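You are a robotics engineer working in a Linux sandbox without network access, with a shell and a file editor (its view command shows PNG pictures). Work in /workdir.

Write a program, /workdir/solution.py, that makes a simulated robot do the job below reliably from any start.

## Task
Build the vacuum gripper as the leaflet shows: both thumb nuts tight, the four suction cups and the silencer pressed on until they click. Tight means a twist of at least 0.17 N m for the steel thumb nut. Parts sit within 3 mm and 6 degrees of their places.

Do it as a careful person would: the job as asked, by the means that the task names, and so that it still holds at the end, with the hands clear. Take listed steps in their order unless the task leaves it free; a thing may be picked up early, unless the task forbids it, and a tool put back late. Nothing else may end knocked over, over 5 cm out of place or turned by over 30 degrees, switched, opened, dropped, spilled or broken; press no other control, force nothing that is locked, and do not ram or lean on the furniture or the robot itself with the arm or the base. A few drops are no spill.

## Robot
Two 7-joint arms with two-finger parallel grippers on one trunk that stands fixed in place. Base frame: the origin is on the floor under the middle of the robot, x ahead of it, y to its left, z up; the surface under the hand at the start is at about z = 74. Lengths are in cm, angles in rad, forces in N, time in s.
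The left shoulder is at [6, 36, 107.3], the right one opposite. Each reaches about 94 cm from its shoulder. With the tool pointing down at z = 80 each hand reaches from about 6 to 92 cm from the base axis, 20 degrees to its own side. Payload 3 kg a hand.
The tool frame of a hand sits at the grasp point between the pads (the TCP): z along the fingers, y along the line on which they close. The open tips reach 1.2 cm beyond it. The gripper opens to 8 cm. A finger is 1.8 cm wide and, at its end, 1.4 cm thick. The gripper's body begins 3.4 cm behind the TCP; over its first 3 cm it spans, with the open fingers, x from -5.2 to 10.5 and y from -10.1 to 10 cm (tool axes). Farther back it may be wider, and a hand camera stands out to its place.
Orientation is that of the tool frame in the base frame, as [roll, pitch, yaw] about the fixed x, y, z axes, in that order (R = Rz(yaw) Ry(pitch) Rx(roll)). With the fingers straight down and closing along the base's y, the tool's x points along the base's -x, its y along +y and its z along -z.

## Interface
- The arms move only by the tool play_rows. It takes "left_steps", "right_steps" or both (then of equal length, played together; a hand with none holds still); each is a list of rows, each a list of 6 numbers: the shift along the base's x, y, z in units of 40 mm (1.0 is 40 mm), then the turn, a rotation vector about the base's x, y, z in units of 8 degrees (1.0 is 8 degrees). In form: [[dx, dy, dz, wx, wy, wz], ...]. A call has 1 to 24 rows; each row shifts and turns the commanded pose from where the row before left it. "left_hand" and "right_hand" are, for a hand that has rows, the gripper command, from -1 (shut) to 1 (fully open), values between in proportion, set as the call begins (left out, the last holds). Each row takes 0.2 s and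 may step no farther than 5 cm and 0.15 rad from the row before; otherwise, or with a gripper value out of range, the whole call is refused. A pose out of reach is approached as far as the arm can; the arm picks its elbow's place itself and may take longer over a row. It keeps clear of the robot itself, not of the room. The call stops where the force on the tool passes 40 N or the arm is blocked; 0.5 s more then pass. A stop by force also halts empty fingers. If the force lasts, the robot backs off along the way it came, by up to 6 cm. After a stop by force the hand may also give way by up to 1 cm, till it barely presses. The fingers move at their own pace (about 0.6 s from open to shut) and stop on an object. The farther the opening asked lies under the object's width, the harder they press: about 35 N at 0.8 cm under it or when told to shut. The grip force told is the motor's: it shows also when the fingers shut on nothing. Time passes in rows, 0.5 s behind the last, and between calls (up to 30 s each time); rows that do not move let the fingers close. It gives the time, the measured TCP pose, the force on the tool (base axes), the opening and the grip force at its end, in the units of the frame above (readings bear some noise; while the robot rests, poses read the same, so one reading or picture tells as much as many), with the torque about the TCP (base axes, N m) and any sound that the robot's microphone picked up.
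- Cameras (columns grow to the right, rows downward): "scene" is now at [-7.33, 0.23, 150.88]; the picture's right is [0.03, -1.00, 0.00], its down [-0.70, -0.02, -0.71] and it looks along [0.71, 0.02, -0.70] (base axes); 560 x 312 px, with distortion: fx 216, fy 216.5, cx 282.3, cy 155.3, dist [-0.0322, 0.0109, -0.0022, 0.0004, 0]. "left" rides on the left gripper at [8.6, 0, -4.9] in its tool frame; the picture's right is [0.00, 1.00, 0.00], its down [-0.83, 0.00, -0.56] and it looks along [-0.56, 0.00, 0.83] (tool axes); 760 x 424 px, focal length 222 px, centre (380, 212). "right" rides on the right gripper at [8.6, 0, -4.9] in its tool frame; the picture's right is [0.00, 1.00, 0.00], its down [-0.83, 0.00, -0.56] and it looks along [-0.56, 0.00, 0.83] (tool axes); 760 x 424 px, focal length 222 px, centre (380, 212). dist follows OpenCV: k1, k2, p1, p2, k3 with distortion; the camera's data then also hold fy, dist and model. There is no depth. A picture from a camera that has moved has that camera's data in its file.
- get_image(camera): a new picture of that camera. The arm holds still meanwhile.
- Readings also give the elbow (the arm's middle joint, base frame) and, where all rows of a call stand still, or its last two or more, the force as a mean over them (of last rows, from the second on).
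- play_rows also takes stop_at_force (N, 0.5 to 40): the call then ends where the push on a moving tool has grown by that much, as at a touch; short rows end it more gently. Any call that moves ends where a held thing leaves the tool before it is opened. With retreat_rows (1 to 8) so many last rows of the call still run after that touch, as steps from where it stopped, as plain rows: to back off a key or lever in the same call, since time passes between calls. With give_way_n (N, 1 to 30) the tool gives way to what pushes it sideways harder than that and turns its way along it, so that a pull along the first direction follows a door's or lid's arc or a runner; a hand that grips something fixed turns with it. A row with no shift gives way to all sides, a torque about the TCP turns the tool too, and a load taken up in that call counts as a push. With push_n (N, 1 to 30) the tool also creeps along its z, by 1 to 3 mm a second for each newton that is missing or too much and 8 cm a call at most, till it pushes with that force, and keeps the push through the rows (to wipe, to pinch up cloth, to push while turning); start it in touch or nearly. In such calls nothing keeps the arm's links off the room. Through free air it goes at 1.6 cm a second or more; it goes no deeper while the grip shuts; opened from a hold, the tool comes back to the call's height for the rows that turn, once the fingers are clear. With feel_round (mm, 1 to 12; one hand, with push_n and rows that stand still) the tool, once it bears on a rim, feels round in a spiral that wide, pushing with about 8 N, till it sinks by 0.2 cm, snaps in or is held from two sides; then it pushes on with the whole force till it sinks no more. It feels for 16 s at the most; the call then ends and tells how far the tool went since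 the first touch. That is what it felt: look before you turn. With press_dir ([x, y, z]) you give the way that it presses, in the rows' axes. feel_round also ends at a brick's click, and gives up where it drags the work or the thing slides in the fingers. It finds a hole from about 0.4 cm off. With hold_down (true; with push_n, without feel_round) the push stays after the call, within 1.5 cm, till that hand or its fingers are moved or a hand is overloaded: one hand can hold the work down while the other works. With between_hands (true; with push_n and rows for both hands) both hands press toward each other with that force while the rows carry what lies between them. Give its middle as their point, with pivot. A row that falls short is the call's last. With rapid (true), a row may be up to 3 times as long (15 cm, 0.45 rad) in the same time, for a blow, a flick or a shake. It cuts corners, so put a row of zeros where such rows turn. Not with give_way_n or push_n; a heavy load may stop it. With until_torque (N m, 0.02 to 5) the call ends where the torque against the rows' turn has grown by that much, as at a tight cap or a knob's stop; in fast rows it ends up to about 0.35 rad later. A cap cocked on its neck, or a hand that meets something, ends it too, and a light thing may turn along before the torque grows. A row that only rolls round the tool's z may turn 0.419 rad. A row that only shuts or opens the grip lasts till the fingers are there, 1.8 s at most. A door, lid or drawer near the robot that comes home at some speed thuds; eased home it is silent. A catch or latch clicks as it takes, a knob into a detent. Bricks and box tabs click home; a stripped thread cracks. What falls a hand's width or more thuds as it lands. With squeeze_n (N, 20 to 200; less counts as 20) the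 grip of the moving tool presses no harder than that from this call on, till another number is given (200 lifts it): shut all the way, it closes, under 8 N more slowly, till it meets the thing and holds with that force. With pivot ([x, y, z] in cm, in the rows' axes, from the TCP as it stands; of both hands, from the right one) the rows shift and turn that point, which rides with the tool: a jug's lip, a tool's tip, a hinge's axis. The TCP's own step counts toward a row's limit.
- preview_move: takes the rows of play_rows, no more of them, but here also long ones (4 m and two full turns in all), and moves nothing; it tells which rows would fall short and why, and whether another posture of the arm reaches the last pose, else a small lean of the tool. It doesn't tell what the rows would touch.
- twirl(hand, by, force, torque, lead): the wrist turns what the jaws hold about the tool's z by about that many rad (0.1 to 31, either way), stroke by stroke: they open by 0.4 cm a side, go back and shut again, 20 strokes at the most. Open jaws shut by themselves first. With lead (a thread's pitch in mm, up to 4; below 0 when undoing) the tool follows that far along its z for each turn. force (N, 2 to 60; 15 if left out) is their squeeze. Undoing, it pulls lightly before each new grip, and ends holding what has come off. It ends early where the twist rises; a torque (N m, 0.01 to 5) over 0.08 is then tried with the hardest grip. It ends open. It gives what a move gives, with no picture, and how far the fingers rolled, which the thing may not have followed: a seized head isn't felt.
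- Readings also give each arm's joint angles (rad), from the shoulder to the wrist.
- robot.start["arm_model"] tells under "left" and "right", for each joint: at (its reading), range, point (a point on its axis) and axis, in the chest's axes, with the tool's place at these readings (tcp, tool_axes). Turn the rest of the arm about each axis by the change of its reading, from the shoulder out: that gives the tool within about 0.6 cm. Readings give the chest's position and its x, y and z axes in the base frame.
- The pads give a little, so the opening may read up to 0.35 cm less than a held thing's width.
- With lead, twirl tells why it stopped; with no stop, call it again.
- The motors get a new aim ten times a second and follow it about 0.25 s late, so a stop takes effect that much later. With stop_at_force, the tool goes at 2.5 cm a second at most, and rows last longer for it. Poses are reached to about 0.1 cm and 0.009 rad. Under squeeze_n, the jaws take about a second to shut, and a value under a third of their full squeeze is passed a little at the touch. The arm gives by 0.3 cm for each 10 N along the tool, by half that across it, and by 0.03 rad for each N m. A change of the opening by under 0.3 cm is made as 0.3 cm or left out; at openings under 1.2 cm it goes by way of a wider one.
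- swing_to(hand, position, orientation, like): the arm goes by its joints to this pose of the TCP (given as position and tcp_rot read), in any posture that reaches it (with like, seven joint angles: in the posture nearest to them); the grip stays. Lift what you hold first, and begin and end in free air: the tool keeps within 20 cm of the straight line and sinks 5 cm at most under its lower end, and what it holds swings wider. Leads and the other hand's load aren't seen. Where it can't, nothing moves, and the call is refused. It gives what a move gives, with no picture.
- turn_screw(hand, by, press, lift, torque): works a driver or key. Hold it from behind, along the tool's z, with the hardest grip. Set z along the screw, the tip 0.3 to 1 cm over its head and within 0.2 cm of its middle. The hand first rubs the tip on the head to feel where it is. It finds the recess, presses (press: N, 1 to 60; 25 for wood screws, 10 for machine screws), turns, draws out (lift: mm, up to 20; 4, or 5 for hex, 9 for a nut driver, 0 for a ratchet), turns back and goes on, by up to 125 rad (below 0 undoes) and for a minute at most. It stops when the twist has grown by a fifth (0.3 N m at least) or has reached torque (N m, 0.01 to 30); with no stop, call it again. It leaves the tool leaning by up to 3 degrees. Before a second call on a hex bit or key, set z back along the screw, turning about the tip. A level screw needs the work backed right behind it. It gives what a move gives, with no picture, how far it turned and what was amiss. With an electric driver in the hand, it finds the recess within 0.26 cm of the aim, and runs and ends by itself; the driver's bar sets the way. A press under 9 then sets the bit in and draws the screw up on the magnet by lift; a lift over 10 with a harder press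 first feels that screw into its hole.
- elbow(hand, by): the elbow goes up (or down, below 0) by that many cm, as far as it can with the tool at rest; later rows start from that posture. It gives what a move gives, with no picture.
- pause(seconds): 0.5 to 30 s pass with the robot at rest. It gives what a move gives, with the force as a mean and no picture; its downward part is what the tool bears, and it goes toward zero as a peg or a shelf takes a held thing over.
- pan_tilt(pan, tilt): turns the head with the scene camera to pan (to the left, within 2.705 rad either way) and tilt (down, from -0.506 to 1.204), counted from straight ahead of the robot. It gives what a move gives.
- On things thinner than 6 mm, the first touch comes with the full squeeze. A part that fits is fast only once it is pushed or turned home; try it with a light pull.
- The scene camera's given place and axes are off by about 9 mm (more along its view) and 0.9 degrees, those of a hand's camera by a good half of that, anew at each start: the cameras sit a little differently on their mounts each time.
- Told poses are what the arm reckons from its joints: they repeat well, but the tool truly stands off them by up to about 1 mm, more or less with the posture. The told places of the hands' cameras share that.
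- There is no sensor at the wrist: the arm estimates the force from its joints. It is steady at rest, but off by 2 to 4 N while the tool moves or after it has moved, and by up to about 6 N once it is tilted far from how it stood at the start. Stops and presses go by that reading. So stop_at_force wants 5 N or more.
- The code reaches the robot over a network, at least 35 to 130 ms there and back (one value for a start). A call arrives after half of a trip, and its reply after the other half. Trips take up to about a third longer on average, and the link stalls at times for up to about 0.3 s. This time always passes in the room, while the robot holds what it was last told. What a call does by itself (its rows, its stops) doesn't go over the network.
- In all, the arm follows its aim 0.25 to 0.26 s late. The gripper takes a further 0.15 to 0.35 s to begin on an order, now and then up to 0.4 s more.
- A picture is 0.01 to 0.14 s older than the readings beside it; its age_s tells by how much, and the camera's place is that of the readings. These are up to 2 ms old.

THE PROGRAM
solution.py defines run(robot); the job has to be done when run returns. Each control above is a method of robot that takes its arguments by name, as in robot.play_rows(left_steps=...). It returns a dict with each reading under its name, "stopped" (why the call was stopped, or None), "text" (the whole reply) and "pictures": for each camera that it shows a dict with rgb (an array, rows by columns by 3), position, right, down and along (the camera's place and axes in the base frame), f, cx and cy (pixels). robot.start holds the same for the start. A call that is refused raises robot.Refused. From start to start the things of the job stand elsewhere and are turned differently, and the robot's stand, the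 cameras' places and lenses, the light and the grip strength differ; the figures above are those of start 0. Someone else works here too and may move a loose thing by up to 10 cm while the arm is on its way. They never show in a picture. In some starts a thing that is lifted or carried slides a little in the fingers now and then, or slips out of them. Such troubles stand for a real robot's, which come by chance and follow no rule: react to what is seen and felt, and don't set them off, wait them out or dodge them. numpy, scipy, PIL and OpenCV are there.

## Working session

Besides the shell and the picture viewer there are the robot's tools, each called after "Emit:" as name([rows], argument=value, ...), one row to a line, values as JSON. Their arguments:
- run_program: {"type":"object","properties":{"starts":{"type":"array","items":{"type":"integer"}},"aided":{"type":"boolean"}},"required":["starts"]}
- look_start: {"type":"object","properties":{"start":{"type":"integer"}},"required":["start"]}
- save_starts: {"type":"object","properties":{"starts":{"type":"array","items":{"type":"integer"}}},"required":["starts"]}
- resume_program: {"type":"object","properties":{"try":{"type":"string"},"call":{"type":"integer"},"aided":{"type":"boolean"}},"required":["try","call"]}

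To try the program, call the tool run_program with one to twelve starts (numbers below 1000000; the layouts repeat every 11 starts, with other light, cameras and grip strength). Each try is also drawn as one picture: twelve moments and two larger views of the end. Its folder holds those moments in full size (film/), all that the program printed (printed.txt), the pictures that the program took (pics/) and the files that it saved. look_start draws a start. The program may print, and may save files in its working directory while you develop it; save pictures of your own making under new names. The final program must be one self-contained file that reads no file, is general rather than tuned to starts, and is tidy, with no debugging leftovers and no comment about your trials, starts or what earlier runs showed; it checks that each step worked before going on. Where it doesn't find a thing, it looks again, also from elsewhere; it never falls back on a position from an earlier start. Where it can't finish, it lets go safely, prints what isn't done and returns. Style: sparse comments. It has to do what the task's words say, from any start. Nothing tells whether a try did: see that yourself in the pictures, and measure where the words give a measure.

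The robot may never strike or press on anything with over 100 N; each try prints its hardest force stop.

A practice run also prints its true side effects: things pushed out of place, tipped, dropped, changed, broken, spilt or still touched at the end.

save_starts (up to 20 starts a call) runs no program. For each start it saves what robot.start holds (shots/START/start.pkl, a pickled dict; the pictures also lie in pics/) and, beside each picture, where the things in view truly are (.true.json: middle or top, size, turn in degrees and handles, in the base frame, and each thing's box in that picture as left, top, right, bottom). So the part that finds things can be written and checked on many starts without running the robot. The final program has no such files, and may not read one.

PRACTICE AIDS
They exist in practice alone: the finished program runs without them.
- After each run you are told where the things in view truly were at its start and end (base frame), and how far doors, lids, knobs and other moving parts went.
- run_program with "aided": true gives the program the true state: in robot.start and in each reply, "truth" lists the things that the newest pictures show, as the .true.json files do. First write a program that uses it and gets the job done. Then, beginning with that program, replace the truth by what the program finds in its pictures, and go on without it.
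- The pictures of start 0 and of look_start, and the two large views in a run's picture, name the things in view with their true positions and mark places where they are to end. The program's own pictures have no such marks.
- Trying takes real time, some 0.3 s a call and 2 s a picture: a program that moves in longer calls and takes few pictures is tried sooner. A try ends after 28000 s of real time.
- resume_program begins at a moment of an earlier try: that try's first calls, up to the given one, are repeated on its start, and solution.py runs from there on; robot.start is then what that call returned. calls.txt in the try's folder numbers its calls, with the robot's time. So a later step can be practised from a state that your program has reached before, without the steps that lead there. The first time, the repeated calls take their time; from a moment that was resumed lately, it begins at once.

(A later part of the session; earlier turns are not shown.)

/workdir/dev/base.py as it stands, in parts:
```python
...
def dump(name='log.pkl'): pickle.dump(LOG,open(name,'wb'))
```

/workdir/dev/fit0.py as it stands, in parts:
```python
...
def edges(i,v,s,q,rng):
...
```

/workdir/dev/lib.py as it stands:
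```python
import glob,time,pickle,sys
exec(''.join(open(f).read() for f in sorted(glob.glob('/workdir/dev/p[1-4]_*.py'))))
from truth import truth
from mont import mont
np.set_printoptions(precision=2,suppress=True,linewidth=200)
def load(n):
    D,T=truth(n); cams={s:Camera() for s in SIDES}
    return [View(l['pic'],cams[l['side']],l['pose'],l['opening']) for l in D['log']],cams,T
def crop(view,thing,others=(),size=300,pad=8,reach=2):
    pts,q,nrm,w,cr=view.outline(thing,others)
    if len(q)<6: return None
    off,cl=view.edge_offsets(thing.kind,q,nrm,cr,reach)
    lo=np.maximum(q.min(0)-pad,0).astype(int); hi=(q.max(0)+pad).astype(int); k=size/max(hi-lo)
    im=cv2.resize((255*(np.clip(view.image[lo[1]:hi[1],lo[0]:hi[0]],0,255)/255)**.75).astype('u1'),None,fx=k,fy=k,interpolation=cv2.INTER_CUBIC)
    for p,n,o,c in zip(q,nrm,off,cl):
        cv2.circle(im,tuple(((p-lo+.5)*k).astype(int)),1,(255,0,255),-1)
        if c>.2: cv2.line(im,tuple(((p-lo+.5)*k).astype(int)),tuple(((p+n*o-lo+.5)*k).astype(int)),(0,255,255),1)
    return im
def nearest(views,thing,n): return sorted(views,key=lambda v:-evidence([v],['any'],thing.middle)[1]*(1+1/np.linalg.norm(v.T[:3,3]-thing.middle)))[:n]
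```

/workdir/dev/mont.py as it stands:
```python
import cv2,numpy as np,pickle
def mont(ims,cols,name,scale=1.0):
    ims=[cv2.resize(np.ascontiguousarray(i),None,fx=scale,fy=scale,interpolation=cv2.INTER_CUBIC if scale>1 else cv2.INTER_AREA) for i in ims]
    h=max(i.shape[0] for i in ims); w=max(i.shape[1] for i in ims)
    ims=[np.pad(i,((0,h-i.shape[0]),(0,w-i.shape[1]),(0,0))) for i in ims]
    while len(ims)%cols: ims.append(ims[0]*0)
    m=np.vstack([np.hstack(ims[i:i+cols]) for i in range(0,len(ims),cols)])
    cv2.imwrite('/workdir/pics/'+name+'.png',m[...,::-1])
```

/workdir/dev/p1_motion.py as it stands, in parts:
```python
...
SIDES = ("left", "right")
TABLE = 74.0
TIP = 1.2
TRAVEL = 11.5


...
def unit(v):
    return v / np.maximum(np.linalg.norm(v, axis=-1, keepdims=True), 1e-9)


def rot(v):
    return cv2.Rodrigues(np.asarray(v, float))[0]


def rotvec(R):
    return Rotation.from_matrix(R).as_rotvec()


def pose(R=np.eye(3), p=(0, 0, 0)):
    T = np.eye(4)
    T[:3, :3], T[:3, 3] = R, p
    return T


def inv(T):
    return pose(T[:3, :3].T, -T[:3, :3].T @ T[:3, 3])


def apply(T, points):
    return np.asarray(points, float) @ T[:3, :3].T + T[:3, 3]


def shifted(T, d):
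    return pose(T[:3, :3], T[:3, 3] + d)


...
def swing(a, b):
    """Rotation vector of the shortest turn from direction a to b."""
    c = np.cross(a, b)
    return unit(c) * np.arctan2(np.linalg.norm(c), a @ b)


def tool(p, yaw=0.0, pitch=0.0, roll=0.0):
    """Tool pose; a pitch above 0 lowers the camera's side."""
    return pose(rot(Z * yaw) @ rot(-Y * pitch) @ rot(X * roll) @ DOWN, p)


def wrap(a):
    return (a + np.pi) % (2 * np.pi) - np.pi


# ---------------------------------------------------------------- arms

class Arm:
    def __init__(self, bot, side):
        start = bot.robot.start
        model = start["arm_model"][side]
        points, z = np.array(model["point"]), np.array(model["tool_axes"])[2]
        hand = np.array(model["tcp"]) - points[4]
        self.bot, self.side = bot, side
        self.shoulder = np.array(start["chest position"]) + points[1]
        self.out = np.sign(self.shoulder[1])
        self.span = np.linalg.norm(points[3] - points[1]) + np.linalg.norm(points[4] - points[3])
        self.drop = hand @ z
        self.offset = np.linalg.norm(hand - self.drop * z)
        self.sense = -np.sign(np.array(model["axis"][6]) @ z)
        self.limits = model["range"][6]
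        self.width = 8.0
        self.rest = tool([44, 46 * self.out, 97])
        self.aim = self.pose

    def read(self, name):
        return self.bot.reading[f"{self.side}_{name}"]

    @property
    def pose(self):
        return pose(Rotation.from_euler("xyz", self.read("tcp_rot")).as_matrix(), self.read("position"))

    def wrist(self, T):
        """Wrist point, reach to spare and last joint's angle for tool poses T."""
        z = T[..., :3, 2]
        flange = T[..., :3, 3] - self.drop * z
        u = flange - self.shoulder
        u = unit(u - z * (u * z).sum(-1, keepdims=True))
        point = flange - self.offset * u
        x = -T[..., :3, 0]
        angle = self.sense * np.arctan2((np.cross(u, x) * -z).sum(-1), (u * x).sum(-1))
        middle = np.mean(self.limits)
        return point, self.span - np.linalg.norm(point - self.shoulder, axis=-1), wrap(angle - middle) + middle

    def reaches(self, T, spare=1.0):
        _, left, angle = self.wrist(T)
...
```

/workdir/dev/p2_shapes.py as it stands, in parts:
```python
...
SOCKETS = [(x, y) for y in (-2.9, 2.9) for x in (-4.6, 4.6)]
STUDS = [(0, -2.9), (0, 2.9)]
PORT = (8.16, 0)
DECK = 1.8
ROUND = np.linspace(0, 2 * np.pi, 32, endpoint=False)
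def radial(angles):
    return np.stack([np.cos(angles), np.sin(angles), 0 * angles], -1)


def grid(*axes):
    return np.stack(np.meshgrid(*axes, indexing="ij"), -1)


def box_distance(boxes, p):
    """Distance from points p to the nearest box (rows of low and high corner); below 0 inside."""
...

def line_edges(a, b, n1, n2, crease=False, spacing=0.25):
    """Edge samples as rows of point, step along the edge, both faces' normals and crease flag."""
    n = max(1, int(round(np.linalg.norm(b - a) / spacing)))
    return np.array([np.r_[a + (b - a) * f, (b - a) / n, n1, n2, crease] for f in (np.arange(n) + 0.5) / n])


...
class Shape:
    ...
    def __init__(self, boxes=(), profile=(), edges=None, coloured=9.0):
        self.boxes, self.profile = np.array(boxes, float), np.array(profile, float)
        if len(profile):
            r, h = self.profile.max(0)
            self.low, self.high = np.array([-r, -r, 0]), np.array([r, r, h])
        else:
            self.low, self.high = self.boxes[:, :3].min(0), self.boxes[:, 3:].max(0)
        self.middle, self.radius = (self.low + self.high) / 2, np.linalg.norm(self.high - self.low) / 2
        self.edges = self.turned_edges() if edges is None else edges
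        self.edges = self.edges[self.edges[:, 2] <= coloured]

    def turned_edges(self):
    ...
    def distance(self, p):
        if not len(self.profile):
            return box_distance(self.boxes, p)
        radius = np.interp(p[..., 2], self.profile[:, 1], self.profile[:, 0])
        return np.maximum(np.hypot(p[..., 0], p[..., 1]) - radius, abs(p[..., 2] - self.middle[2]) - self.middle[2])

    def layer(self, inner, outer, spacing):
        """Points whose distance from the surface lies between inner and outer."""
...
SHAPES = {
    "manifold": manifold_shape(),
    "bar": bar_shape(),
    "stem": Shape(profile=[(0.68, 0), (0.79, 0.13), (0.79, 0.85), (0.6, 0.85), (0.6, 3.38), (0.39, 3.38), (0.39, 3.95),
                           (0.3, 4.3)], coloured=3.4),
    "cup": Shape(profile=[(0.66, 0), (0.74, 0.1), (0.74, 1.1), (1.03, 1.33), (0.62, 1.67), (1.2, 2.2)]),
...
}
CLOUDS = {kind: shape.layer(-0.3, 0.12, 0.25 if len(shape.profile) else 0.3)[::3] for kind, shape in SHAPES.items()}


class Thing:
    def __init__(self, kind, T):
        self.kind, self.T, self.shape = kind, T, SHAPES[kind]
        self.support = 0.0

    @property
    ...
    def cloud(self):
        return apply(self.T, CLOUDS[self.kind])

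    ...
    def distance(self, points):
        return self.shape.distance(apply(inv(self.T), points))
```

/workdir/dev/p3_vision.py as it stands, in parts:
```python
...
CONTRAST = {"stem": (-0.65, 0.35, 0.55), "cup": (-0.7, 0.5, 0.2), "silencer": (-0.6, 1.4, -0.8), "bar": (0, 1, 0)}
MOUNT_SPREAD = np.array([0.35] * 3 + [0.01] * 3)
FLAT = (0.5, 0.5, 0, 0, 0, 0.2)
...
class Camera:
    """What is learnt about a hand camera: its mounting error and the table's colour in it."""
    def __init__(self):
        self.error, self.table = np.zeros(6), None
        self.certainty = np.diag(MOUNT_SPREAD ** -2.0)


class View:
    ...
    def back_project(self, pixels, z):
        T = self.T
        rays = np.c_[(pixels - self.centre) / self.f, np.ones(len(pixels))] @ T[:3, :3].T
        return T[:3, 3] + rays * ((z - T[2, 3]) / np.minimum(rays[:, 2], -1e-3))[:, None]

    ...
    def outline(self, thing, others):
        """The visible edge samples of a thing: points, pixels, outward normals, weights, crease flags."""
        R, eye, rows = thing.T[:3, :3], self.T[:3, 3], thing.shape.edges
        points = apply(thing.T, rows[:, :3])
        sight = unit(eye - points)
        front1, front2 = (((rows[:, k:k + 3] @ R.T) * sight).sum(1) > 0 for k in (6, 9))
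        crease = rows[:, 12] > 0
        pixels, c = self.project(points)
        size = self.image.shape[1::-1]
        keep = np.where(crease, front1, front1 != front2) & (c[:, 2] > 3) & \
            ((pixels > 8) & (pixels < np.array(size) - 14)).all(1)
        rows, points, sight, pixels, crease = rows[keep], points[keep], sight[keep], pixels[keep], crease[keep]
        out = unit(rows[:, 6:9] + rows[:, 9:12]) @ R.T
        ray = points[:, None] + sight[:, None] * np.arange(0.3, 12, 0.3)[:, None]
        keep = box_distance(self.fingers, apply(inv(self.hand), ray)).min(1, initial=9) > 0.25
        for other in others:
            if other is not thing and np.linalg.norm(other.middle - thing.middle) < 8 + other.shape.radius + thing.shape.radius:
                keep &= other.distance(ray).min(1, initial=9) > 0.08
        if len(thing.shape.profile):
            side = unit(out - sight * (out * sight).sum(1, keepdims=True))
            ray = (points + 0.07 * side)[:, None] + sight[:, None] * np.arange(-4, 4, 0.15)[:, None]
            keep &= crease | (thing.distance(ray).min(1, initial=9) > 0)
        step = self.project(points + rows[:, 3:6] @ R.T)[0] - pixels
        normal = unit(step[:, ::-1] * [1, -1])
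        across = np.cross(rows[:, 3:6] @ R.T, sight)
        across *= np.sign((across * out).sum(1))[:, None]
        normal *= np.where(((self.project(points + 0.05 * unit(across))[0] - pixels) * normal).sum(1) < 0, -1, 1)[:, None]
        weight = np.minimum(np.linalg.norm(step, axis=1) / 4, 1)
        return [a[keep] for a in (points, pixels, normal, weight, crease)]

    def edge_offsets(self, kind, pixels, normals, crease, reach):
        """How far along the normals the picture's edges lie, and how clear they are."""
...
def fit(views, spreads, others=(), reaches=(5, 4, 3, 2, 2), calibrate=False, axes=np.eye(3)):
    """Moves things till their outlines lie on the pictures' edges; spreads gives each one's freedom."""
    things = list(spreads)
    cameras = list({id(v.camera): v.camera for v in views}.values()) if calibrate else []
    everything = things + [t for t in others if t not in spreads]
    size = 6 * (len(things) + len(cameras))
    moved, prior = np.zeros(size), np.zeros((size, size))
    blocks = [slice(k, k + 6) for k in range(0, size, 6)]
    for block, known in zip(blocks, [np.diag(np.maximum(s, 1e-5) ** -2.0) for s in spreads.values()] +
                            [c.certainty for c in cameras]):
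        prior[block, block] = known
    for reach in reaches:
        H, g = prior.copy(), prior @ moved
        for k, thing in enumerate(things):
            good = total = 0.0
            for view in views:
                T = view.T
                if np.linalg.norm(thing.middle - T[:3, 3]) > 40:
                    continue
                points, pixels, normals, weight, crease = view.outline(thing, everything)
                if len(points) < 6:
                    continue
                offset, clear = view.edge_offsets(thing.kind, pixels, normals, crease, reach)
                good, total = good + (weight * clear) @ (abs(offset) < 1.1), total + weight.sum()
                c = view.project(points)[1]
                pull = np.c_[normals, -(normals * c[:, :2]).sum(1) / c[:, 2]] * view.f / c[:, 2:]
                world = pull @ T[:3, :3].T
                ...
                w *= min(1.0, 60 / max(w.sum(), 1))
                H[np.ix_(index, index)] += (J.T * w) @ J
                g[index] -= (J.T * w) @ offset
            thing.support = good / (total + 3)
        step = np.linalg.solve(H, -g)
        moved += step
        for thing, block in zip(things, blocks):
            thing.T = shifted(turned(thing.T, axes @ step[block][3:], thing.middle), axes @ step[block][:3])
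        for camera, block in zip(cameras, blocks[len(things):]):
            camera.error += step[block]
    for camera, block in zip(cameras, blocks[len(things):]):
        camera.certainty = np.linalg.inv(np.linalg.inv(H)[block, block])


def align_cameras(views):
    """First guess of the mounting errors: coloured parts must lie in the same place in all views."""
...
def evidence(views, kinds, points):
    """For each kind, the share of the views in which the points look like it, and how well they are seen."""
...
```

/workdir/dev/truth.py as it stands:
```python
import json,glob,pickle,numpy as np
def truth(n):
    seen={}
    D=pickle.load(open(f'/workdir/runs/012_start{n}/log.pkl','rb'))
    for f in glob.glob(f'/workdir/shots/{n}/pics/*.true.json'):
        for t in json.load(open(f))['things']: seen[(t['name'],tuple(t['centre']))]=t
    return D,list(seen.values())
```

```bash
cd /workdir/dev; cat > t8.py <<'E'
from lib import *
np.set_printoptions(precision=3)
for n in (0,4):
  views,cams,T=load(n)
  for v in views[0::2]+views[1::2]:
    M=inv(v.hand)@v.told; R0=np.column_stack([[0,1,0],unit(np.array([-.83,0,-.56])),unit(np.array([-.56,0,.83]))])
    d=M[:3,3]-[8.6,0,-4.9]
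    print(n,d,v.hand[:3,:3]@d,1000*rotvec(R0.T@M[:3,:3]))
E
python3 t8.py
```

```text
0 [-0.05   0.018 -0.023] [0.05  0.018 0.023] [-4.281 -2.228 -0.435]
0 [-0.059 -0.037 -0.014] [ 0.049 -0.037  0.036] [-3.369  0.327 -0.484]
0 [ 0.026 -0.06   0.027] [ 0.058 -0.03  -0.027] [-2.976  0.829  1.676]
0 [ 0.055 -0.099  0.027] [-0.061 -0.099 -0.01 ] [-3.634 -0.622 -4.38 ]
0 [-0.052  0.056 -0.088] [ 0.06  -0.048  0.087] [-5.999  3.02  -4.329]
0 [ 0.089 -0.071  0.034] [ 0.083  0.082 -0.02 ] [-6.058  4.37  -2.249]
0 [-0.06  -0.061  0.01 ] [ 0.06  -0.062 -0.01 ] [-3.141 -1.423 -1.133]
0 [ 0.006 -0.087  0.089] [ 0.029 -0.087 -0.084] [-2.621 -0.31  -0.954]
0 [-0.05   0.039  0.051] [ 0.042 -0.047 -0.051] [-5.004  1.058 -1.842]
0 [-0.039 -0.045  0.015] [ 0.033 -0.044 -0.026] [-2.379 -2.448  3.254]
0 [0.084 0.02  0.043] [-0.026 -0.083 -0.043] [-2.979 -4.107  5.595]
0 [0.044 0.077 0.08 ] [ 0.045 -0.084 -0.072] [-5.474 -0.646  4.048]
4 [-0.03   0.027 -0.003] [0.03  0.027 0.003] [-4.78   0.385  1.202]
4 [-0.044  0.018  0.011] [0.045 0.018 0.007] [-4.394 -0.328  1.511]
4 [-0.002 -0.046 -0.01 ] [ 0.047 -0.001  0.01 ] [-4.187 -0.912  1.167]
4 [-0.072  0.012  0.015] [ 0.065  0.011 -0.036] [-3.643  0.943 -0.962]
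4 [ 0.044  0.046 -0.053] [0.043 0.047 0.053] [-2.518  1.514 -0.828]
4 [ 0.048 -0.057 -0.007] [0.038 0.063 0.014] [-4.094  0.247 -0.643]
4 [-0.07  -0.019  0.04 ] [ 0.07  -0.019 -0.04 ] [-4.084  0.472  1.114]
4 [-0.04  -0.043  0.066] [ 0.063 -0.043 -0.045] [-4.727 -0.84   1.63 ]
4 [-0.066  0.097  0.07 ] [ 0.101 -0.059 -0.07 ] [-2.612  1.256  0.337]
4 [-0.12  -0.004  0.028] [ 0.106 -0.003 -0.063] [-3.143 -0.569  4.78 ]
4 [ 0.048 -0.083  0.073] [ 0.079 -0.054 -0.073] [-5.195 -2.952  4.986]
4 [0.086 0.109 0.096] [ 0.084 -0.121 -0.082] [-5.427 -2.893  4.509]
```

```bash
cd /workdir/dev; cat > t8.py <<'E'
from lib import *
import json
np.set_printoptions(precision=3)
for n in (0,4):
  D,T=truth(n); views,cams,T=load(n)
  s=pickle.load(open(f'../shots/{n}/start.pkl','rb'))
  for side in SIDES:
    c=s['pictures'][side]; M=inv(pose(Rotation.from_euler('xyz',s[side+'_tcp_rot']).as_matrix(),s[side+'_position']))@pose(np.column_stack([c[k] for k in ('right','down','along')]),c['position'])
    print(M[:3,3],M[:3,2])
    for v,l in zip(views,D['log']):
        if l['side']!=side: continue
        H=v.told@inv(M); G=l['goal']
        print(n,H[:3,3]-G[:3,3],1000*rotvec(H[:3,:3]@G[:3,:3].T),'   ',l['pose'][:3,3]-G[:3,3])
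E
python3 t8.py; grep -n "clock" ../runs/012_start0/calls.txt | head -3; head -8 ../runs/012_start0/calls.txt | cut -c1-200
```

```text
[ 8.54  -0.012 -4.92 ] [-0.562 -0.002  0.827]
0 [-0.024 -0.04  -0.046] [0.869 0.777 0.396]     [-0.02 -0.07 -0.06]
0 [ 0.002 -0.003  0.007] [ 1.306 -0.312 -0.655]     [0.   0.   0.01]
0 [ 0.044 -0.168 -0.077] [-1.839  3.535  2.358]     [ 0.02 -0.08 -0.03]
0 [-0.03  -0.085 -0.037] [-0.903  3.435 -3.148]     [ 0.09 -0.03 -0.03]
0 [ 0.102 -0.017  0.013] [1.862 3.274 1.396]     [-0.03 -0.02 -0.08]
0 [ 0.127 -0.09  -0.007] [-2.255  2.705 -5.805]     [-0.01 -0.1   0.  ]
[ 8.55  -0.082 -4.84 ] [-0.562 -0.001  0.827]
0 [0.009 0.069 0.029] [ 0.435  0.139 -0.549]     [ 0.    0.05 -0.02]
0 [0.017 0.002 0.006] [2.302 0.664 4.93 ]     [0.06 0.   0.06]
0 [0.115 0.032 0.003] [-2.843  1.718 -2.752]     [-0.03  0.03 -0.02]
0 [0.077 0.037 0.06 ] [1.789 2.906 0.481]     [0.08 0.03 0.02]
0 [-0.006 -0.082  0.045] [-5.137  2.51  -2.63 ]     [0.05 0.05 0.03]
0 [ 0.123 -0.111  0.042] [-2.072  3.519  1.171]     [0.06 0.04 0.03]
[ 8.55   0.047 -4.923] [-0.563 -0.001  0.827]
4 [-0.097  0.007  0.004] [ 1.102  1.5   -0.099]     [-0.08  0.02  0.02]
4 [ 0.008 -0.07  -0.093] [-3.002  3.881  2.16 ]     [ 0.   -0.04 -0.06]
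4 [ 0.044 -0.035 -0.054] [ 0.207  4.189 -2.611]     [-0.05  0.02 -0.04]
4 [-0.014 -0.044 -0.048] [ 1.276 -0.367 -5.266]     [-0.02 -0.03  0.  ]
4 [-0.052  0.094  0.015] [ 4.018 -3.829 -6.784]     [-0.07 -0.01  0.  ]
4 [ 0.057  0.093 -0.012] [ 5.935 -1.388 -3.76 ]     [-0.03 -0.01 -0.01]
[ 8.51  -0.019 -4.83 ] [-0.563  0.001  0.827]
4 [0.021 0.028 0.12 ] [-0.803 -0.     0.392]     [0.04 0.03 0.09]
4 [-0.056 -0.009 -0.019] [-3.765 -3.655  2.712]     [-0.01  0.03 -0.01]
4 [ 0.103  0.03  -0.003] [1.439 0.507 0.476]     [-0.02 -0.01  0.01]
4 [ 0.035 -0.03  -0.016] [-3.578  3.93   0.897]     [ 0.   -0.02 -0.04]
4 [ 0.102 -0.099 -0.003] [-3.97  -1.025 -0.545]     [ 0.    0.04 -0.01]
4 [ 0.137 -0.095  0.03 ] [2.487 2.018 2.155]     [-0.02  0.01  0.02]
1 1.8 s play_rows
2 1.9 s get_image
3 2.1 s get_image
4 3.2 s play_rows
5 3.3 s get_image
6 3.4 s get_image
7 5.3 s play_rows
8 5.4 s get_image
```

```bash
cd /workdir/dev; python3 - <<'E'
s=open('p1_motion.py').read()
a=s.index('# ---------------------------------------------------------------- arms')
s=s[:a].replace("TRAVEL = 11.5\n","")+'''# ---------------------------------------------------------------- arms

class Arm:
    def __init__(self, bot, side):
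        start = bot.robot.start
        model = start["arm_model"][side]
        points, z = np.array(model["point"]), np.array(model["tool_axes"])[2]
        hand = np.array(model["tcp"]) - points[4]
        self.bot, self.side = bot, side
        self.shoulder = np.array(start["chest position"]) + points[1]
        self.out = np.sign(self.shoulder[1])
        self.span = np.linalg.norm(points[3] - points[1]) + np.linalg.norm(points[4] - points[3])
        self.drop = hand @ z
        self.offset = np.linalg.norm(hand - self.drop * z)
        self.sense = -np.sign(np.array(model["axis"][6]) @ z)
        self.limits = model["range"][6]
        self.rest = tool([44, 46 * self.out, 97])
        self.camera = Camera()
        self.width = 8.0
        self.held = self.hold = None

    def read(self, name):
        return self.bot.reading[f"{self.side}_{name}"]

    @property
    def pose(self):
        return pose(Rotation.from_euler("xyz", self.read("tcp_rot")).as_matrix(), self.read("position"))

    def wrist(self, T):
        """Wrist point, reach to spare and last joint's angle for tool poses T."""
        z = T[..., :3, 2]
        flange = T[..., :3, 3] - self.drop * z
        u = flange - self.shoulder
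        u = unit(u - z * (u * z).sum(-1, keepdims=True))
        point = flange - self.offset * u
        x = -T[..., :3, 0]
        angle = self.sense * np.arctan2((np.cross(u, x) * -z).sum(-1), (u * x).sum(-1))
        middle = np.mean(self.limits)
        return point, self.span - np.linalg.norm(point - self.shoulder, axis=-1), wrap(angle - middle) + middle

    def strain(self, T, spare=0.8):
        """A cost for tool poses T that grows toward the arm's limits and is infinite beyond them."""
        _, left, angle = self.wrist(T)
        room = np.minimum(angle - self.limits[0], self.limits[1] - angle)
        cost = 0.6 * np.maximum(2.5 - left, 0) + np.maximum(0.7 - room, 0)
        return np.where((left > spare) & (room > 0.2), cost, np.inf)

    def gets_to(self, points, spare=1.2):
        """Whether the tool reaches these points while it points down."""
        T = np.broadcast_to(tool((0, 0, 0)), (*points.shape[:-1], 4, 4)).copy()
        T[..., :3, 3] = points
        return self.wrist(T)[1] > spare

    def between(self, A, B, step=4.8, turn=0.33):
        """Poses from A to B, rolling the way round that the last joint allows."""
        lean = swing(A[:3, 2], B[:3, 2])
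        rest = A[:3, :3].T @ rot(-lean) @ B[:3, :3]
        roll = np.arctan2(rest[1, 0], rest[0, 0])
        if abs(roll) > 0.3:
            wanted = self.sense * (self.wrist(A)[2] - self.wrist(B)[2])
            roll = wanted + wrap(roll - wanted)
        shift = B[:3, 3] - A[:3, 3]
        n = max(1, int(np.ceil(max(np.linalg.norm(shift) / step, np.hypot(roll, np.linalg.norm(lean)) / turn))))
        return [pose(rot(lean * f) @ A[:3, :3] @ rot(Z * roll * f), A[:3, 3] + shift * f)
                for f in np.arange(1, n + 1) / n]

    def route(self, *goals, step=4.8, wait=0, settle=0):
        """Poses through the goals, with a short rest at each corner."""
        poses = [self.pose] * (1 + wait)
        for goal in goals:
            if len(poses) > 1 + wait and np.allclose(goal, poses[-1], atol=0.02):
                continue
            poses += [poses[-1]] * (len(poses) > 1 + wait) + self.between(poses[-1], goal, step)
        return poses + [poses[-1]] * settle

    def move(self, *goals, width=None, step=4.8, wait=0, settle=0, **options):
        return self.bot.play({self: self.route(*goals, step=step, wait=wait, settle=settle)}, {self: width}, **options)

    def shift(self, d, **options):
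        return self.move(shifted(self.pose, d), **options)

    def trim(self, goal):
        """Takes out what the last move missed of its goal."""
        for _ in range(2):
            error = inv(self.pose) @ goal
            if np.linalg.norm(error[:3, 3]) > 0.035 or np.linalg.norm(rotvec(error[:3, :3])) > 0.008:
                self.move(goal, settle=1)

    def grip(self, width):
        self.move(width=width, wait=1)
        return self.read("opening")

    def look(self):
        picture = self.bot.robot.get_image(camera=self.side)["pictures"][self.side]
        view = View(picture, self.camera, self.pose, self.read("opening"))
        keep(view, picture, self)  #dbg
        return view


class Bot:
    def __init__(self, robot):
        self.robot, self.reading = robot, robot.start
        self.arms = [Arm(self, side) for side in SIDES]
        self.sounds = ""

    def other(self, arm):
        return self.arms[arm is self.arms[0]]

    def note(self, reading):
        self.reading = reading
        self.sounds += " ".join(line for line in reading["text"].split("\\n") if line.startswith("heard"))
        noted(self)  #dbg

    @staticmethod
    def rows(poses):
        return np.array([np.r_[(B[:3, 3] - A[:3, 3]) / 4, np.degrees(rotvec(B[:3, :3] @ A[:3, :3].T)) / 8]
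                         for A, B in zip(poses, poses[1:])]).round(5)

    def can_play(self, arm, route):
        rows = self.rows(route[::len(route) // 24 + 1] + route[-1:])[:24]
        return "short" not in self.robot.preview_move(**{f"{arm.side}_steps": rows.tolist()})["text"]

    def play(self, routes, widths=None, **options):
        """Runs the arms through their poses; returns why it stopped, if it did."""
        n = max(len(route) for route in routes.values())
        for first in range(0, n - 1, 24):
            call = {}
            for arm, route in routes.items():
                rows = self.rows((route + route[-1:] * (n - len(route)))[first:first + 25])
                call[f"{arm.side}_steps"] = rows.tolist()
                if np.radians(8) * np.linalg.norm(rows[:, 3:], axis=1).max() > 0.148:
                    call["rapid"] = True
                width = (widths or {}).get(arm)
                if width is not None and width != arm.width:
                    call[f"{arm.side}_hand"], arm.width = float(np.clip(width / 4 - 1, -1, 1)), width
            self.note(self.robot.play_rows(**call, **options))
            if self.reading["stopped"]:
                return self.reading["stopped"]
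        return None
'''
open('p1_motion.py','w').write(s)

s=open('p2_shapes.py').read()
s=s.replace('''    def __init__(self, kind, T):
        self.kind, self.T, self.shape = kind, T, SHAPES[kind]
        self.support = 0.0
''','''    def __init__(self, kind, T, shape=None):
        self.kind, self.T, self.shape = kind, T, shape or SHAPES[kind]
        self.support = self.score = 0.0
''')
s=s.replace("CLOUDS = {kind: shape.layer(-0.3, 0.12, 0.25 if len(shape.profile) else 0.3)[::3] for kind, shape in SHAPES.items()}\n","")
s=s.replace("return apply(self.T, CLOUDS[self.kind])","return apply(self.T, self.shape.cloud)")
s=s.replace('''        self.edges = self.turned_edges() if edges is None else edges
        self.edges = self.edges[self.edges[:, 2] <= coloured]
''','''        self.cloud = np.vstack([r * radial(ROUND[::3]) + z * Z for r, z in self.rings(0.5)] +
                               [box_surface(box, 0.6) for box in self.boxes])
        self.edges = self.turned_edges() if edges is None else edges
        self.edges = self.edges[self.edges[:, 2] <= coloured]

    def rings(self, spacing):
        return [a + (b - a) * f for a, b in zip(self.profile, self.profile[1:]) if b[1] > a[1]
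                for f in np.linspace(0, 1, 2 + int((b[1] - a[1]) / spacing))]
''')
s=s.replace('''def line_edges(''','''def box_surface(box, spacing):
    p = grid(*(np.linspace(a, b, 2 + int((b - a) / spacing)) for a, b in zip(box[:3], box[3:]))).reshape(-1, 3)
    return p[box_distance([box], p) > -1e-6]


def line_edges(''')
open('p2_shapes.py','w').write(s)

s=open('p3_vision.py').read()
s=s.replace('''                if np.linalg.norm(thing.middle - T[:3, 3]) > 40:
''','''                if np.linalg.norm(thing.middle - T[:3, 3]) > (36 if calibrate else 60):
''')
s=s.replace("MOUNT_SPREAD = np.array([0.35] * 3 + [0.01] * 3)","MOUNT_SPREAD = np.array([0.35, 0.35, 0.6] + [0.008] * 3)")
s=s.replace('''        self.error, self.table = np.zeros(6), None
        self.certainty = np.diag(MOUNT_SPREAD ** -2.0)
''','''        self.error, self.table = np.zeros(6), None
''')
s=s.replace('''    moved, prior = np.zeros(size), np.zeros((size, size))
    blocks = [slice(k, k + 6) for k in range(0, size, 6)]
    for block, known in zip(blocks, [np.diag(np.maximum(s, 1e-5) ** -2.0) for s in spreads.values()] +
                            [c.certainty for c in cameras]):
        prior[block, block] = known
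''','''    blocks = [slice(k, k + 6) for k in range(0, size, 6)]
    moved = np.concatenate([np.zeros(6 * len(things))] + [camera.error for camera in cameras])
    prior = np.diag(np.maximum(np.concatenate([*spreads.values()] + [MOUNT_SPREAD] * len(cameras)), 1e-5) ** -2.0)
''')
s=s.replace('''    for camera, block in zip(cameras, blocks[len(things):]):
        camera.certainty = np.linalg.inv(np.linalg.inv(H)[block, block])
''','')
s=s.replace('''        keep = box_distance(self.fingers, apply(inv(self.hand), ray)).min(1, initial=9) > 0.25
''','''        keep = box_distance(self.fingers, apply(inv(self.hand), ray)).min(1, initial=9) > 0.2
''').replace("keep","seen")
open('p3_vision.py','w').write(s)
E
cat > p4_find.py <<'E'


# ---------------------------------------------------------------- finding things

CELL = 0.4
CELLS = grid(np.arange(48, 108, CELL), np.arange(-68, 68, CELL), [TABLE])[:, :, 0]
STEPS = [("stem", [pose(p=(x, y, 1.0)) for x, y in SOCKETS]), ("bar", [pose(p=(x, y, DECK)) for x, y in STUDS]),
         ("nut", [pose(p=(x, y, DECK + 1)) for x, y in STUDS]), ("cup", [pose(p=(x, y, 4.4)) for x, y in SOCKETS]),
         ("silencer", [pose(p=(*PORT, DECK - 1.2))])]


def cell_index(points):
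    index = np.rint((points[..., :2] - CELLS[0, 0, :2]) / CELL).astype(int)
    return tuple(np.clip(index[..., k], 0, CELLS.shape[k] - 1) for k in (0, 1))


def distance_map(points):
    free = np.ones(CELLS.shape[:2], bool)
    free[cell_index(points)] = False
    return ndimage.distance_transform_edt(free) * CELL


def table_top(views):
    """Map of the table's top; the views then ignore whatever lies beyond it."""
    labels, _ = ndimage.label(ndimage.binary_opening(evidence(views, ["any"], CELLS)[0] < 0.35, np.ones((5, 5))))
    bare = labels == np.bincount(labels[labels > 0]).argmax()
    top = cv2.fillConvexPoly(np.zeros(bare.shape, np.uint8), cv2.convexHull(np.argwhere(bare)[:, ::-1]), 1) > 0
    for view in views:
        pixels = grid(*(np.arange(n) for n in view.usable.shape))[..., ::-1].reshape(-1, 2)
        view.usable = view.usable & top[cell_index(view.back_project(pixels, TABLE))].reshape(view.usable.shape)
    return top


def rest_poses(kind):
    """The ways in which a turned part can lie on a level top, with its middle over the origin."""
    shape = SHAPES[kind]
    slant = {"cup": 1.36, "stem": 1.645}.get(kind, np.pi / 2)
    turns = [np.eye(3), rot(X * np.pi)] + [rot(Z * a) @ rot(Y * slant) for a in ROUND]
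    rim = np.vstack([r * radial(ROUND) + z * Z for r, z in shape.profile])
    return [pose(R, [*-(R @ shape.middle)[:2], -(rim @ R[2]).min()]) for R in turns]


def settle(thing):
    """Puts a part that is nearly at rest on the table exactly so."""
    lathe = len(thing.shape.profile) > 0
    for rest in rest_poses(thing.kind)[:3] if lathe else [np.eye(4)]:
        heading = thing.T[:3, 2 if lathe else 0]
        T = pose(rot(Z * np.arctan2(heading[1], heading[0])), [*thing.middle[:2], TABLE]) @ rest
        if T[:3, 2] @ thing.T[:3, 2] > np.cos(0.2) and abs(apply(T, thing.shape.middle)[2] - thing.middle[2]) < 0.4:
            thing.T = T


def refit(views, thing, others, slack=0.4, spread=FLAT):
    """Fits a resting thing, if need be from starts to either side, and keeps the best match."""
    others, tries = [t for t in others if t is not thing], []
    along = unit(thing.T[:3, 0 if thing.upright else 2] * [1, 1, 0] + 1e-3 * X)
    for d in (0 * along, along, -along, np.cross(Z, along), np.cross(along, Z)):
        tries.append(Thing(thing.kind, shifted(thing.T, slack * d)))
        fit(views, {tries[-1]: spread}, others, reaches=(5, 4, 3, 2, 2))
        if tries[-1].support > 0.85:
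            break
    best = max(tries, key=lambda t: t.support)
    thing.T, thing.support = best.T, best.support


def nearest_views(views, point):
    return sorted(views, key=lambda view: -evidence([view], [], point)[0])[:6]


def find_flat(views, kind, count, known):
    """Places where the top face of a manifold, bar or nut stands out against the table."""
    shape, height = SHAPES[kind], {"manifold": DECK, "bar": 1.0, "nut": 1.4}[kind]
    kinds = ["any", "bar", "cup", "stem", "silencer"]
    solid, dark, *colours, _ = (np.nan_to_num(e) for e in evidence(views, kinds, CELLS + height * Z))
    inner = {"manifold": solid ** 2, "bar": solid * (solid + dark) / 2, "nut": solid ** 2 - 2 * sum(colours)}[kind]
    outer = solid ** 2
    if known:
        gap = distance_map(np.vstack([thing.cloud for thing in known]))
        inner, outer = np.where(gap < 0.1, 0, inner), np.where(gap < 0.5, 0.3, outer)
    n = int((np.hypot(*np.maximum(shape.high, -shape.low)[:2]) + 1.2) / CELL)
    patch = grid(*[CELL * np.arange(-n, n + 1)] * 2, [0.5])[:, :, 0]
    best, heading = np.full(solid.shape, -1.0), np.zeros(solid.shape)
    for angle in np.arange(0, {"manifold": 2 * np.pi, "bar": np.pi, "nut": 0.01}[kind], np.radians(5)):
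        d = shape.distance(patch @ rot(Z * angle))
        face, ring = d < -0.15, (d > 0.2) & (d < 0.8)
        score = cv2.filter2D(inner.astype(np.float32), -1, face / face.sum()) - \
            cv2.filter2D(outer.astype(np.float32), -1, ring / ring.sum())
        heading[score > best] = angle
        best = np.maximum(best, score)
    found = []
    while len(found) < count + 2 and best.max() > (0.3 if len(found) < count else 0.6):
        k = np.unravel_index(best.argmax(), best.shape)
        thing = Thing(kind, pose(rot(Z * heading[k]), CELLS[k]))
        thing.score = best[k]
        best[thing.distance(CELLS + 0.5 * Z) < (4.0 if kind == "manifold" else 1.0)] = -1
        refit(nearest_views(views, thing.middle), thing, known + found, 0.5)
        found.append(thing)
    return best_of(found, count)


def find_coloured(views, kind, count, known):
    """Stems, cups or silencers, each with the way it lies."""
    shape, spacing, found = SHAPES[kind], 0.2, []
    cells = np.stack([CELLS + h * Z for h in (0.8, 1.7, 2.6)])
    heat = ndimage.uniform_filter(np.nan_to_num(evidence(views, [kind], cells)[0]), (1, 2, 2))
    heat -= 0.8 * ndimage.uniform_filter(heat, (1, 15, 15))
    core, shell = shape.layer(-9, -0.12, 0.3), shape.layer(0.15, 0.5, 0.4)
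    shifts = grid(*[np.arange(-1.6, 1.7, spacing)] * 2, [0, 0.9, 1.8]).reshape(-1, 3)
    for thing in known:
        if thing.kind == kind:
            heat[thing.distance(cells) < 1.2] = 0
    for _ in range(count + 8):
        if heat.max() < (0.35 if len(best_of(found, count)) < count else 0.65):
            break
        spot = cells[np.unravel_index(heat.argmax(), heat.shape)] * [1, 1, 0] + TABLE * Z
        near, low = nearest_views(views, spot + Z), spot - [4.6, 4.6, 0.8]
        block = np.nan_to_num(evidence(near, [kind], low + grid(*(spacing * np.arange(n) for n in (47, 47, 40))))[0])
        options = []
        for T in rest_poses(kind):
            inside, around = (block[tuple(np.rint((spot - low + shifts[:, None] + apply(T, p)) / spacing).astype(int).T)]
                              for p in (core, shell))
            score = inside.mean(0) - 0.5 * around.mean(0) - 0.06 * shifts[:, 2]
            options.append(Thing(kind, shifted(T, spot + shifts[score.argmax()])))
            options[-1].score = score.max()
        lying = np.argmax([t.score for t in options[2:]])
        order = [0, 1] + [2 + (lying + d) % len(ROUND) for d in (0, 16, 2, 18, -2, 14, 8, 24)]
        for thing in [options[k] for k in order if options[k].score > max(t.score for t in options) - 0.25]:
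            fit(near, {thing: (0.3, 0.3, 0.1, 0.05, 0.05, 0.3)}, known + found, reaches=(5, 4, 3, 2))
            if thing.support > 0.8:
                break
        thing = max(options, key=lambda t: t.support + t.score)
        if thing.support < 0.8:
            refit(near, thing, known + found, spread=(0.3, 0.3, 0.3, 0.15, 0.15, 0.3))
        heat[(thing.distance(cells) < 0.9) | (np.linalg.norm((cells - spot)[..., :2], axis=-1) < 1.1)] = 0
        if thing.support > 0.3:
            settle(thing)
            found.append(thing)
    return best_of(found, count)


def best_of(things, count):
    return sorted([t for t in things if t.support > 0.45], key=lambda t: -t.support - t.score)[:count]


class Slot:
    """A place on the manifold, and the part that sits there."""

    def __init__(self, kind, place):
        self.kind, self.place = kind, place
        self.filled = self.fast = False


class Bench:
    """What stands where."""

    def __init__(self):
        self.slots = [Slot(kind, place) for kind, places in STEPS for place in places]
        self.manifold, self.loose = None, []
        self.fixed = self.top = None
        self.calibrated = False

    def part_in(self, slot):
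        return Thing(slot.kind, self.manifold.T @ slot.place)

    def assembly(self, complete=False):
        return [self.manifold] + [self.part_in(slot) for slot in self.slots if slot.filled or complete]

    def things(self):
        return self.assembly() + self.loose

    def obstacles(self, *without):
        return np.vstack([self.fixed] + [t.cloud for t in self.things() if t not in without])

    def lacking(self):
        """How many parts of each kind are neither mounted nor found."""
        return {kind: n for kind, _ in STEPS
                if (n := sum(s.kind == kind and not s.filled for s in self.slots) - sum(t.kind == kind for t in self.loose))}

    def update(self, views):
        """Finds everything anew; returns whether all that is needed was seen."""
        if not self.calibrated:
            align_cameras(views)
        self.top = table_top(views)
        self.manifold, self.loose = next(iter(find_flat(views, "manifold", 1, [])), None), []
        if self.manifold is None:
            return False
        refit(nearest_views(views, self.manifold.middle), self.manifold, self.assembly())
        for kind in ("bar", "nut", "cup", "stem", "silencer"):
            if kind in self.lacking():
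                finder = find_flat if kind in ("bar", "nut") else find_coloured
                self.loose += finder(views, kind, self.lacking()[kind], self.things())
            if not self.calibrated and kind in ("nut", "silencer"):
                fit(views, {t: FLAT for t in [self.manifold] + self.loose}, reaches=(4, 3, 2, 2), calibrate=True)
        self.calibrated = True
        self.map_fixed(views)
        return not self.lacking()

    def map_fixed(self, views):
        """Points on the holders and on the leaflet, which leans back from its foot."""
        solid = (evidence(views, ["any"], CELLS + 0.4 * Z)[0] > 0.85) & ndimage.binary_erosion(self.top, iterations=3)
        solid &= distance_map(np.vstack([t.cloud for t in self.things()])) > 0.7
        labels, n = ndimage.label(ndimage.binary_opening(solid, np.ones((4, 4))))
        clouds = [np.zeros((0, 3))]
        for k in range(1, n + 1):
            area = ndimage.binary_fill_holes(labels == k)
            tall = np.ptp(CELLS[area], axis=0).max() > 20 or CELLS[area][:, 0].max() > 100
            if tall:
                depth = np.maximum.accumulate(area, axis=0).cumsum(0) * CELL
                area, height = depth > 0, 2 * depth
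            else:
                height = np.full(area.shape, 1.8)
            rim = area & ~ndimage.binary_erosion(area, border_value=1)
            area[1::2] = area[:, 1::2] = False
            clouds += [CELLS[m] + f * height[m, None] * Z for m, f in ((area, 1), (rim, 1), (rim, 0.6), (rim, 0.2))]
        self.fixed = np.vstack(clouds)
E
cat > t2.py <<'E'
from lib import *
NAMES={'manifold':'manifold','stem':'cup stem','bar':'bar','nut':'nut','cup':'suction','silencer':'cartridge'}
def compare(things,T):
    out=[]
    for kind in NAMES:
        tr=[t for t in T if NAMES[kind] in t['name']]; mine=[t for t in things if t.kind==kind]
        s=f'{kind[:3]}' +(f' MISSING' if len(mine)<len(tr) else '')
        for t in mine:
            m=t.middle; b=min(tr,key=lambda b:np.linalg.norm(b['centre'][:2]-m[:2])); d=m-b['centre']
            tilt=np.degrees(np.arccos(np.clip(t.T[2,2],-1,1)))
            yaw=np.degrees(np.arctan2(t.T[1,0],t.T[0,0]))-b['yaw'] if kind in('bar','manifold') else np.degrees(np.arctan2(t.T[1,2],t.T[0,2]))-b['yaw']+90 if kind=='silencer' else 0
            yaw=(yaw+90)%180-90 if kind=='bar' else (yaw+180)%360-180
            s+=f" {t.support:.2f}"+(f"(d{d})" if np.linalg.norm(d)>.27 else '')+(f"(t{tilt:.0f}/{b['tilt']})" if abs(tilt-b['tilt'])>1.5 else '')+(f"(y{yaw:.1f})" if abs(yaw)>1.2 else '')
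        out.append(s)
    return ' | '.join(out)
if __name__=='__main__':
  for n in map(int,sys.argv[1:]):
    views,cams,T=load(n); t0=time.time(); b=Bench(); ok=b.update(views)
    print(n,ok,round(time.time()-t0),compare(b.things(),T),len(b.fixed))
    pickle.dump(([c.error for c in cams.values()],[(t.kind,t.T) for t in b.things()]),open(f'fit{n}.pkl','wb'))
    pickle.dump((b.top,b.fixed),open(f'map{n}.pkl','wb'))
E
(python3 t2.py 0 1 2 3 4 5 > o1.txt &  python3 t2.py 6 7 8 9 10 > o2.txt; wait); cat o1.txt o2.txt
```

```text
Traceback (most recent call last):
  File "/workdir/dev/t2.py", line 18, in <module>
    views,cams,T=load(n); t0=time.time(); b=Bench(); ok=b.update(views)
                                                        ~~~~~~~~^^^^^^^
  File "<string>", line 763, in update
  File "<string>", line 668, in find_flat
  File "<string>", line 631, in refit
  File "<string>", line 506, in fit
  File "<string>", line 458, in outline
TypeError: _sum() got an unexpected keyword argument 'seendims'. Did you mean 'keepdims'?
Traceback (most recent call last):
  File "/workdir/dev/t2.py", line 18, in <module>
    views,cams,T=load(n); t0=time.time(); b=Bench(); ok=b.update(views)
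                                                        ~~~~~~~~^^^^^^^
  File "<string>", line 763, in update
  File "<string>", line 668, in find_flat
  File "<string>", line 631, in refit
  File "<string>", line 506, in fit
  File "<string>", line 458, in outline
TypeError: _sum() got an unexpected keyword argument 'seendims'. Did you mean 'keepdims'?
```

```bash
cd /workdir/dev; sed -i 's/seendims/keepdims/' p3_vision.py; cat > lib.py <<'E'
import glob,time,pickle,sys
for f in sorted(glob.glob('/workdir/dev/p[1-6]_*.py')): exec(compile(''.join('\n' if '#dbg' in l else l for l in open(f)),f,'exec'))
from truth import truth
from mont import mont
np.set_printoptions(precision=2,suppress=True,linewidth=200)
def load(n):
    D,T=truth(n); cams={s:Camera() for s in SIDES}
    return [View(l['pic'],cams[l['side']],l['pose'],l['opening']) for l in D['log']],cams,T
def crop(view,thing,others=(),size=300,pad=8,reach=2):
    pts,q,nrm,w,cr=view.outline(thing,others)
    if len(q)<6: return np.zeros((9,9,3),'u1')
    off,cl=view.edge_offsets(thing.kind,q,nrm,cr,reach)
    lo=np.maximum(q.min(0)-pad,0).astype(int); hi=(q.max(0)+pad).astype(int); k=size/max(hi-lo)
    im=cv2.resize((255*(np.clip(view.image[lo[1]:hi[1],lo[0]:hi[0]],0,255)/255)**.75).astype('u1'),None,fx=k,fy=k,interpolation=cv2.INTER_CUBIC)
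    for p,n,o,c in zip(q,nrm,off,cl):
        cv2.circle(im,tuple(((p-lo+.5)*k).astype(int)),1,(255,0,255),-1)
        if c>.2: cv2.line(im,tuple(((p-lo+.5)*k).astype(int)),tuple(((p+n*o-lo+.5)*k).astype(int)),(0,255,255),1)
    return im
E
export OMP_NUM_THREADS=1; (python3 t2.py 0 1 2 3 4 5 > o1.txt &  python3 t2.py 6 7 8 9 10 > o2.txt; wait); cat o1.txt o2.txt
```

```text
0 True 31 man 0.96 | ste 0.95 0.94 0.96 0.90 | bar 0.99 0.92 | nut 0.98 0.91 | cup 0.94 0.95 0.93 0.89 | sil 0.92 1931
1 False 28 man 0.92 | ste 0.91 0.91 0.85 0.85 | bar MISSING 0.97 | nut 0.98 0.96 | cup 0.96 0.96 0.96 0.88 | sil 0.89 2766
2 True 26 man 0.94 | ste 0.96 0.87 0.90 0.90 | bar 0.95 0.87 | nut 0.96 0.68 | cup 0.00 0.00 0.90 0.90 | sil 0.86 2062
3 True 28 man 0.96 | ste 0.95 0.88 0.92 0.91 | bar 0.98 0.96 | nut 0.98 0.80 | cup 0.92 0.92 0.94 0.91 | sil 0.85 2122
4 True 27 man 0.87 | ste 0.92 0.93 0.91 0.95 | bar 0.91 0.96 | nut 0.98 0.95 | cup 0.95 0.95 0.94 0.92 | sil 0.84 2336
5 True 26 man 0.97 | ste 0.91 0.88 0.91 0.93 | bar 0.98 0.97 | nut 0.93 0.00(d[-0.27  0.47 -0.  ]) | cup 0.94 0.84 0.95 0.93 | sil 0.85 2019
6 True 30 man 0.95 | ste 0.95 0.87 0.95 0.82 | bar 0.98 0.99 | nut 0.97 0.94 | cup 0.95 0.76 0.92 0.94 | sil 0.93 1909
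7 True 32 man 0.92 | ste 0.92 0.92 0.89 0.88 | bar 0.97 0.93 | nut 0.82 0.95 | cup 0.94 0.94 0.91 0.93 | sil 0.84 2701
8 True 37 man 0.92 | ste 0.94 0.90 0.93 0.86 | bar 0.97 0.91 | nut 0.98 0.97 | cup 0.91 0.95 0.93 0.94 | sil 0.89 2458
9 True 26 man 0.94 | ste 0.88 0.93 0.89 0.87 | bar 0.98 0.97 | nut 0.98 0.97 | cup 0.95 0.96 0.96 0.93 | sil 0.00 2419
10 True 26 man 0.95 | ste 0.92 0.90 0.93 0.88 | bar 0.93 0.94 | nut 0.84 0.97 | cup 0.95 0.90 0.91 0.92 | sil 0.87 2089
```

```bash
cd /workdir/dev; python3 - <<'E'
s=open('p4_find.py').read()
a=s.index('        refit(nearest_views(views, self.manifold.middle)'); b=s.index('        self.calibrated = True')
s=s[:a]+'''        for kind in ("cup", "stem", "bar", "nut", "silencer"):
            if not self.calibrated:
                fit(views, {t: FLAT for t in self.things()}, reaches=(5, 3, 2, 2), calibrate=True)
            if kind in self.lacking():
                finder = find_flat if kind in ("bar", "nut") else find_coloured
                self.loose += finder(views, kind, self.lacking()[kind], self.things())
        for thing in [self.manifold] + self.loose:
            refit(nearest_views(views, thing.middle), thing, self.things())
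'''+s[b:]
open('p4_find.py','w').write(s)
s=open('t2.py').read()
s=s.replace("b=Bench(); ok=b.update(views)","align_cameras(views); e0=[c.error.copy() for c in cams.values()]; b=Bench(); ok=b.update(views); print('   coarse-final',[(e-c.error)*[1,1,1,100,100,100] for e,c in zip(e0,cams.values())])")
open('t2.py','w').write(s)
E
export OMP_NUM_THREADS=1; (python3 t2.py 0 1 2 3 4 5 > o1.txt &  python3 t2.py 6 7 8 9 10 > o2.txt; wait); cat o1.txt o2.txt
```

```text
   coarse-final [array([ 0.05, -0.03, -0.13,  0.04, -0.38,  0.26]), array([-0.03, -0.03, -0.19, -0.16, -0.06, -0.15])]
0 True 34 man 0.96 | ste 0.95 0.97 0.93 0.90 | bar 0.97 0.93 | nut 0.98 0.91 | cup 0.93 0.95 0.94 0.89 | sil 0.92 1931
   coarse-final [array([-0.64,  0.5 , -0.04,  1.42,  2.13,  2.23]), array([-0.31, -0.18,  0.19,  0.11,  0.95,  0.43])]
1 True 38 man 0.95 | ste 0.86 0.89 0.91 0.86 | bar 0.98 0.98 | nut 0.98 0.92 | cup 0.95 0.90 0.96 0.95 | sil 0.90 2560
   coarse-final [array([ 0.04,  0.22, -0.07,  0.54, -0.31,  0.33]), array([-0.01, -0.1 , -0.01, -0.27, -0.16, -0.23])]
2 True 30 man 0.91 | ste 0.92 0.91 0.86 0.91 | bar 0.95 0.86 | nut 0.91 0.83 | cup 0.94 0.96 0.96 0.96 | sil 0.85 2062
   coarse-final [array([ 0.06,  0.18, -0.18,  0.03, -0.55, -0.07]), array([-0.03, -0.01, -0.03,  0.17, -0.1 , -0.32])]
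3 True 30 man 0.96 | ste 0.96 0.93 0.92 0.93 | bar 0.96 0.98 | nut 0.98 0.78 | cup 0.96 0.94 0.94 0.94 | sil 0.86 2122
   coarse-final [array([-0.07,  0.32, -0.24,  0.85, -0.2 ,  0.75]), array([-0.21, -0.12,  0.21,  0.21,  0.42,  0.28])]
4 True 34 man 0.88 | ste 0.94 0.89 0.95 0.92 | bar 0.96 0.92 | nut 0.98 0.91 | cup 0.95 0.94 0.93 0.93 | sil 0.89 2337
   coarse-final [array([ 0.05,  0.15, -0.09,  0.26, -0.14, -0.58]), array([-0.02, -0.11,  0.13,  0.11, -0.08, -0.23])]
5 True 34 man 0.97 | ste 0.95 0.88 0.90 0.67(d[ 0.39  0.08 -0.52])(t2/0) | bar 0.98 0.98 | nut 0.95 0.59 | cup 0.97 0.97 0.95 0.93 | sil 0.85 2020
   coarse-final [array([-0.03,  0.19,  0.16,  0.87, -0.16,  0.12]), array([-0.09,  0.27,  0.02,  0.73,  0.16, -0.17])]
6 True 38 man 0.95 | ste 0.94 0.91 0.95 0.76 | bar 0.98 0.88 | nut 0.91 0.97 | cup 0.96 0.97 0.94 0.97 | sil 0.94 1947
   coarse-final [array([-0.16,  0.1 , -0.06,  0.14,  0.06,  0.38]), array([ 0.02,  0.03, -0.24, -0.05, -0.24, -0.05])]
7 True 42 man 0.91 | ste 0.94 0.90 0.91 0.87 | bar 0.97 0.91 | nut 0.95 0.84 | cup 0.68(d[-0.05 -0.11  0.42])(t2/0) 0.94 0.79 0.92 | sil 0.84 2703
   coarse-final [array([-0.1 ,  0.43, -0.14,  1.19,  0.01,  0.72]), array([ 0.05,  0.3 , -0.02,  1.32, -0.27,  0.18])]
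8 True 42 man 0.91 | ste 0.94 0.92 0.93 0.87 | bar 0.97 0.93 | nut 0.97 0.98 | cup 0.95 0.94 0.91 0.90 | sil 0.80(y-1.6) 2458
   coarse-final [array([-0.46,  0.25, -0.16,  0.53,  0.72,  0.41]), array([ 0.02,  0.07,  0.05,  0.26, -0.07, -0.07])]
9 True 30 man 0.88 | ste 0.89 0.94 0.91 0.90 | bar 0.98 0.97 | nut 0.98 0.98 | cup 0.96 0.96 0.93 0.92 | sil 0.86(y-2.4) 2382
   coarse-final [array([ 0.07, -0.04,  0.41,  0.57, -0.32, -0.15]), array([-0.11, -0.2 ,  0.31,  0.33,  0.12,  0.47])]
10 True 36 man 0.95 | ste 0.92 0.90 0.92 0.88 | bar 0.94 0.93 | nut 0.90 0.91 | cup 0.93 0.95 0.90 0.91 | sil 0.87 2076
```

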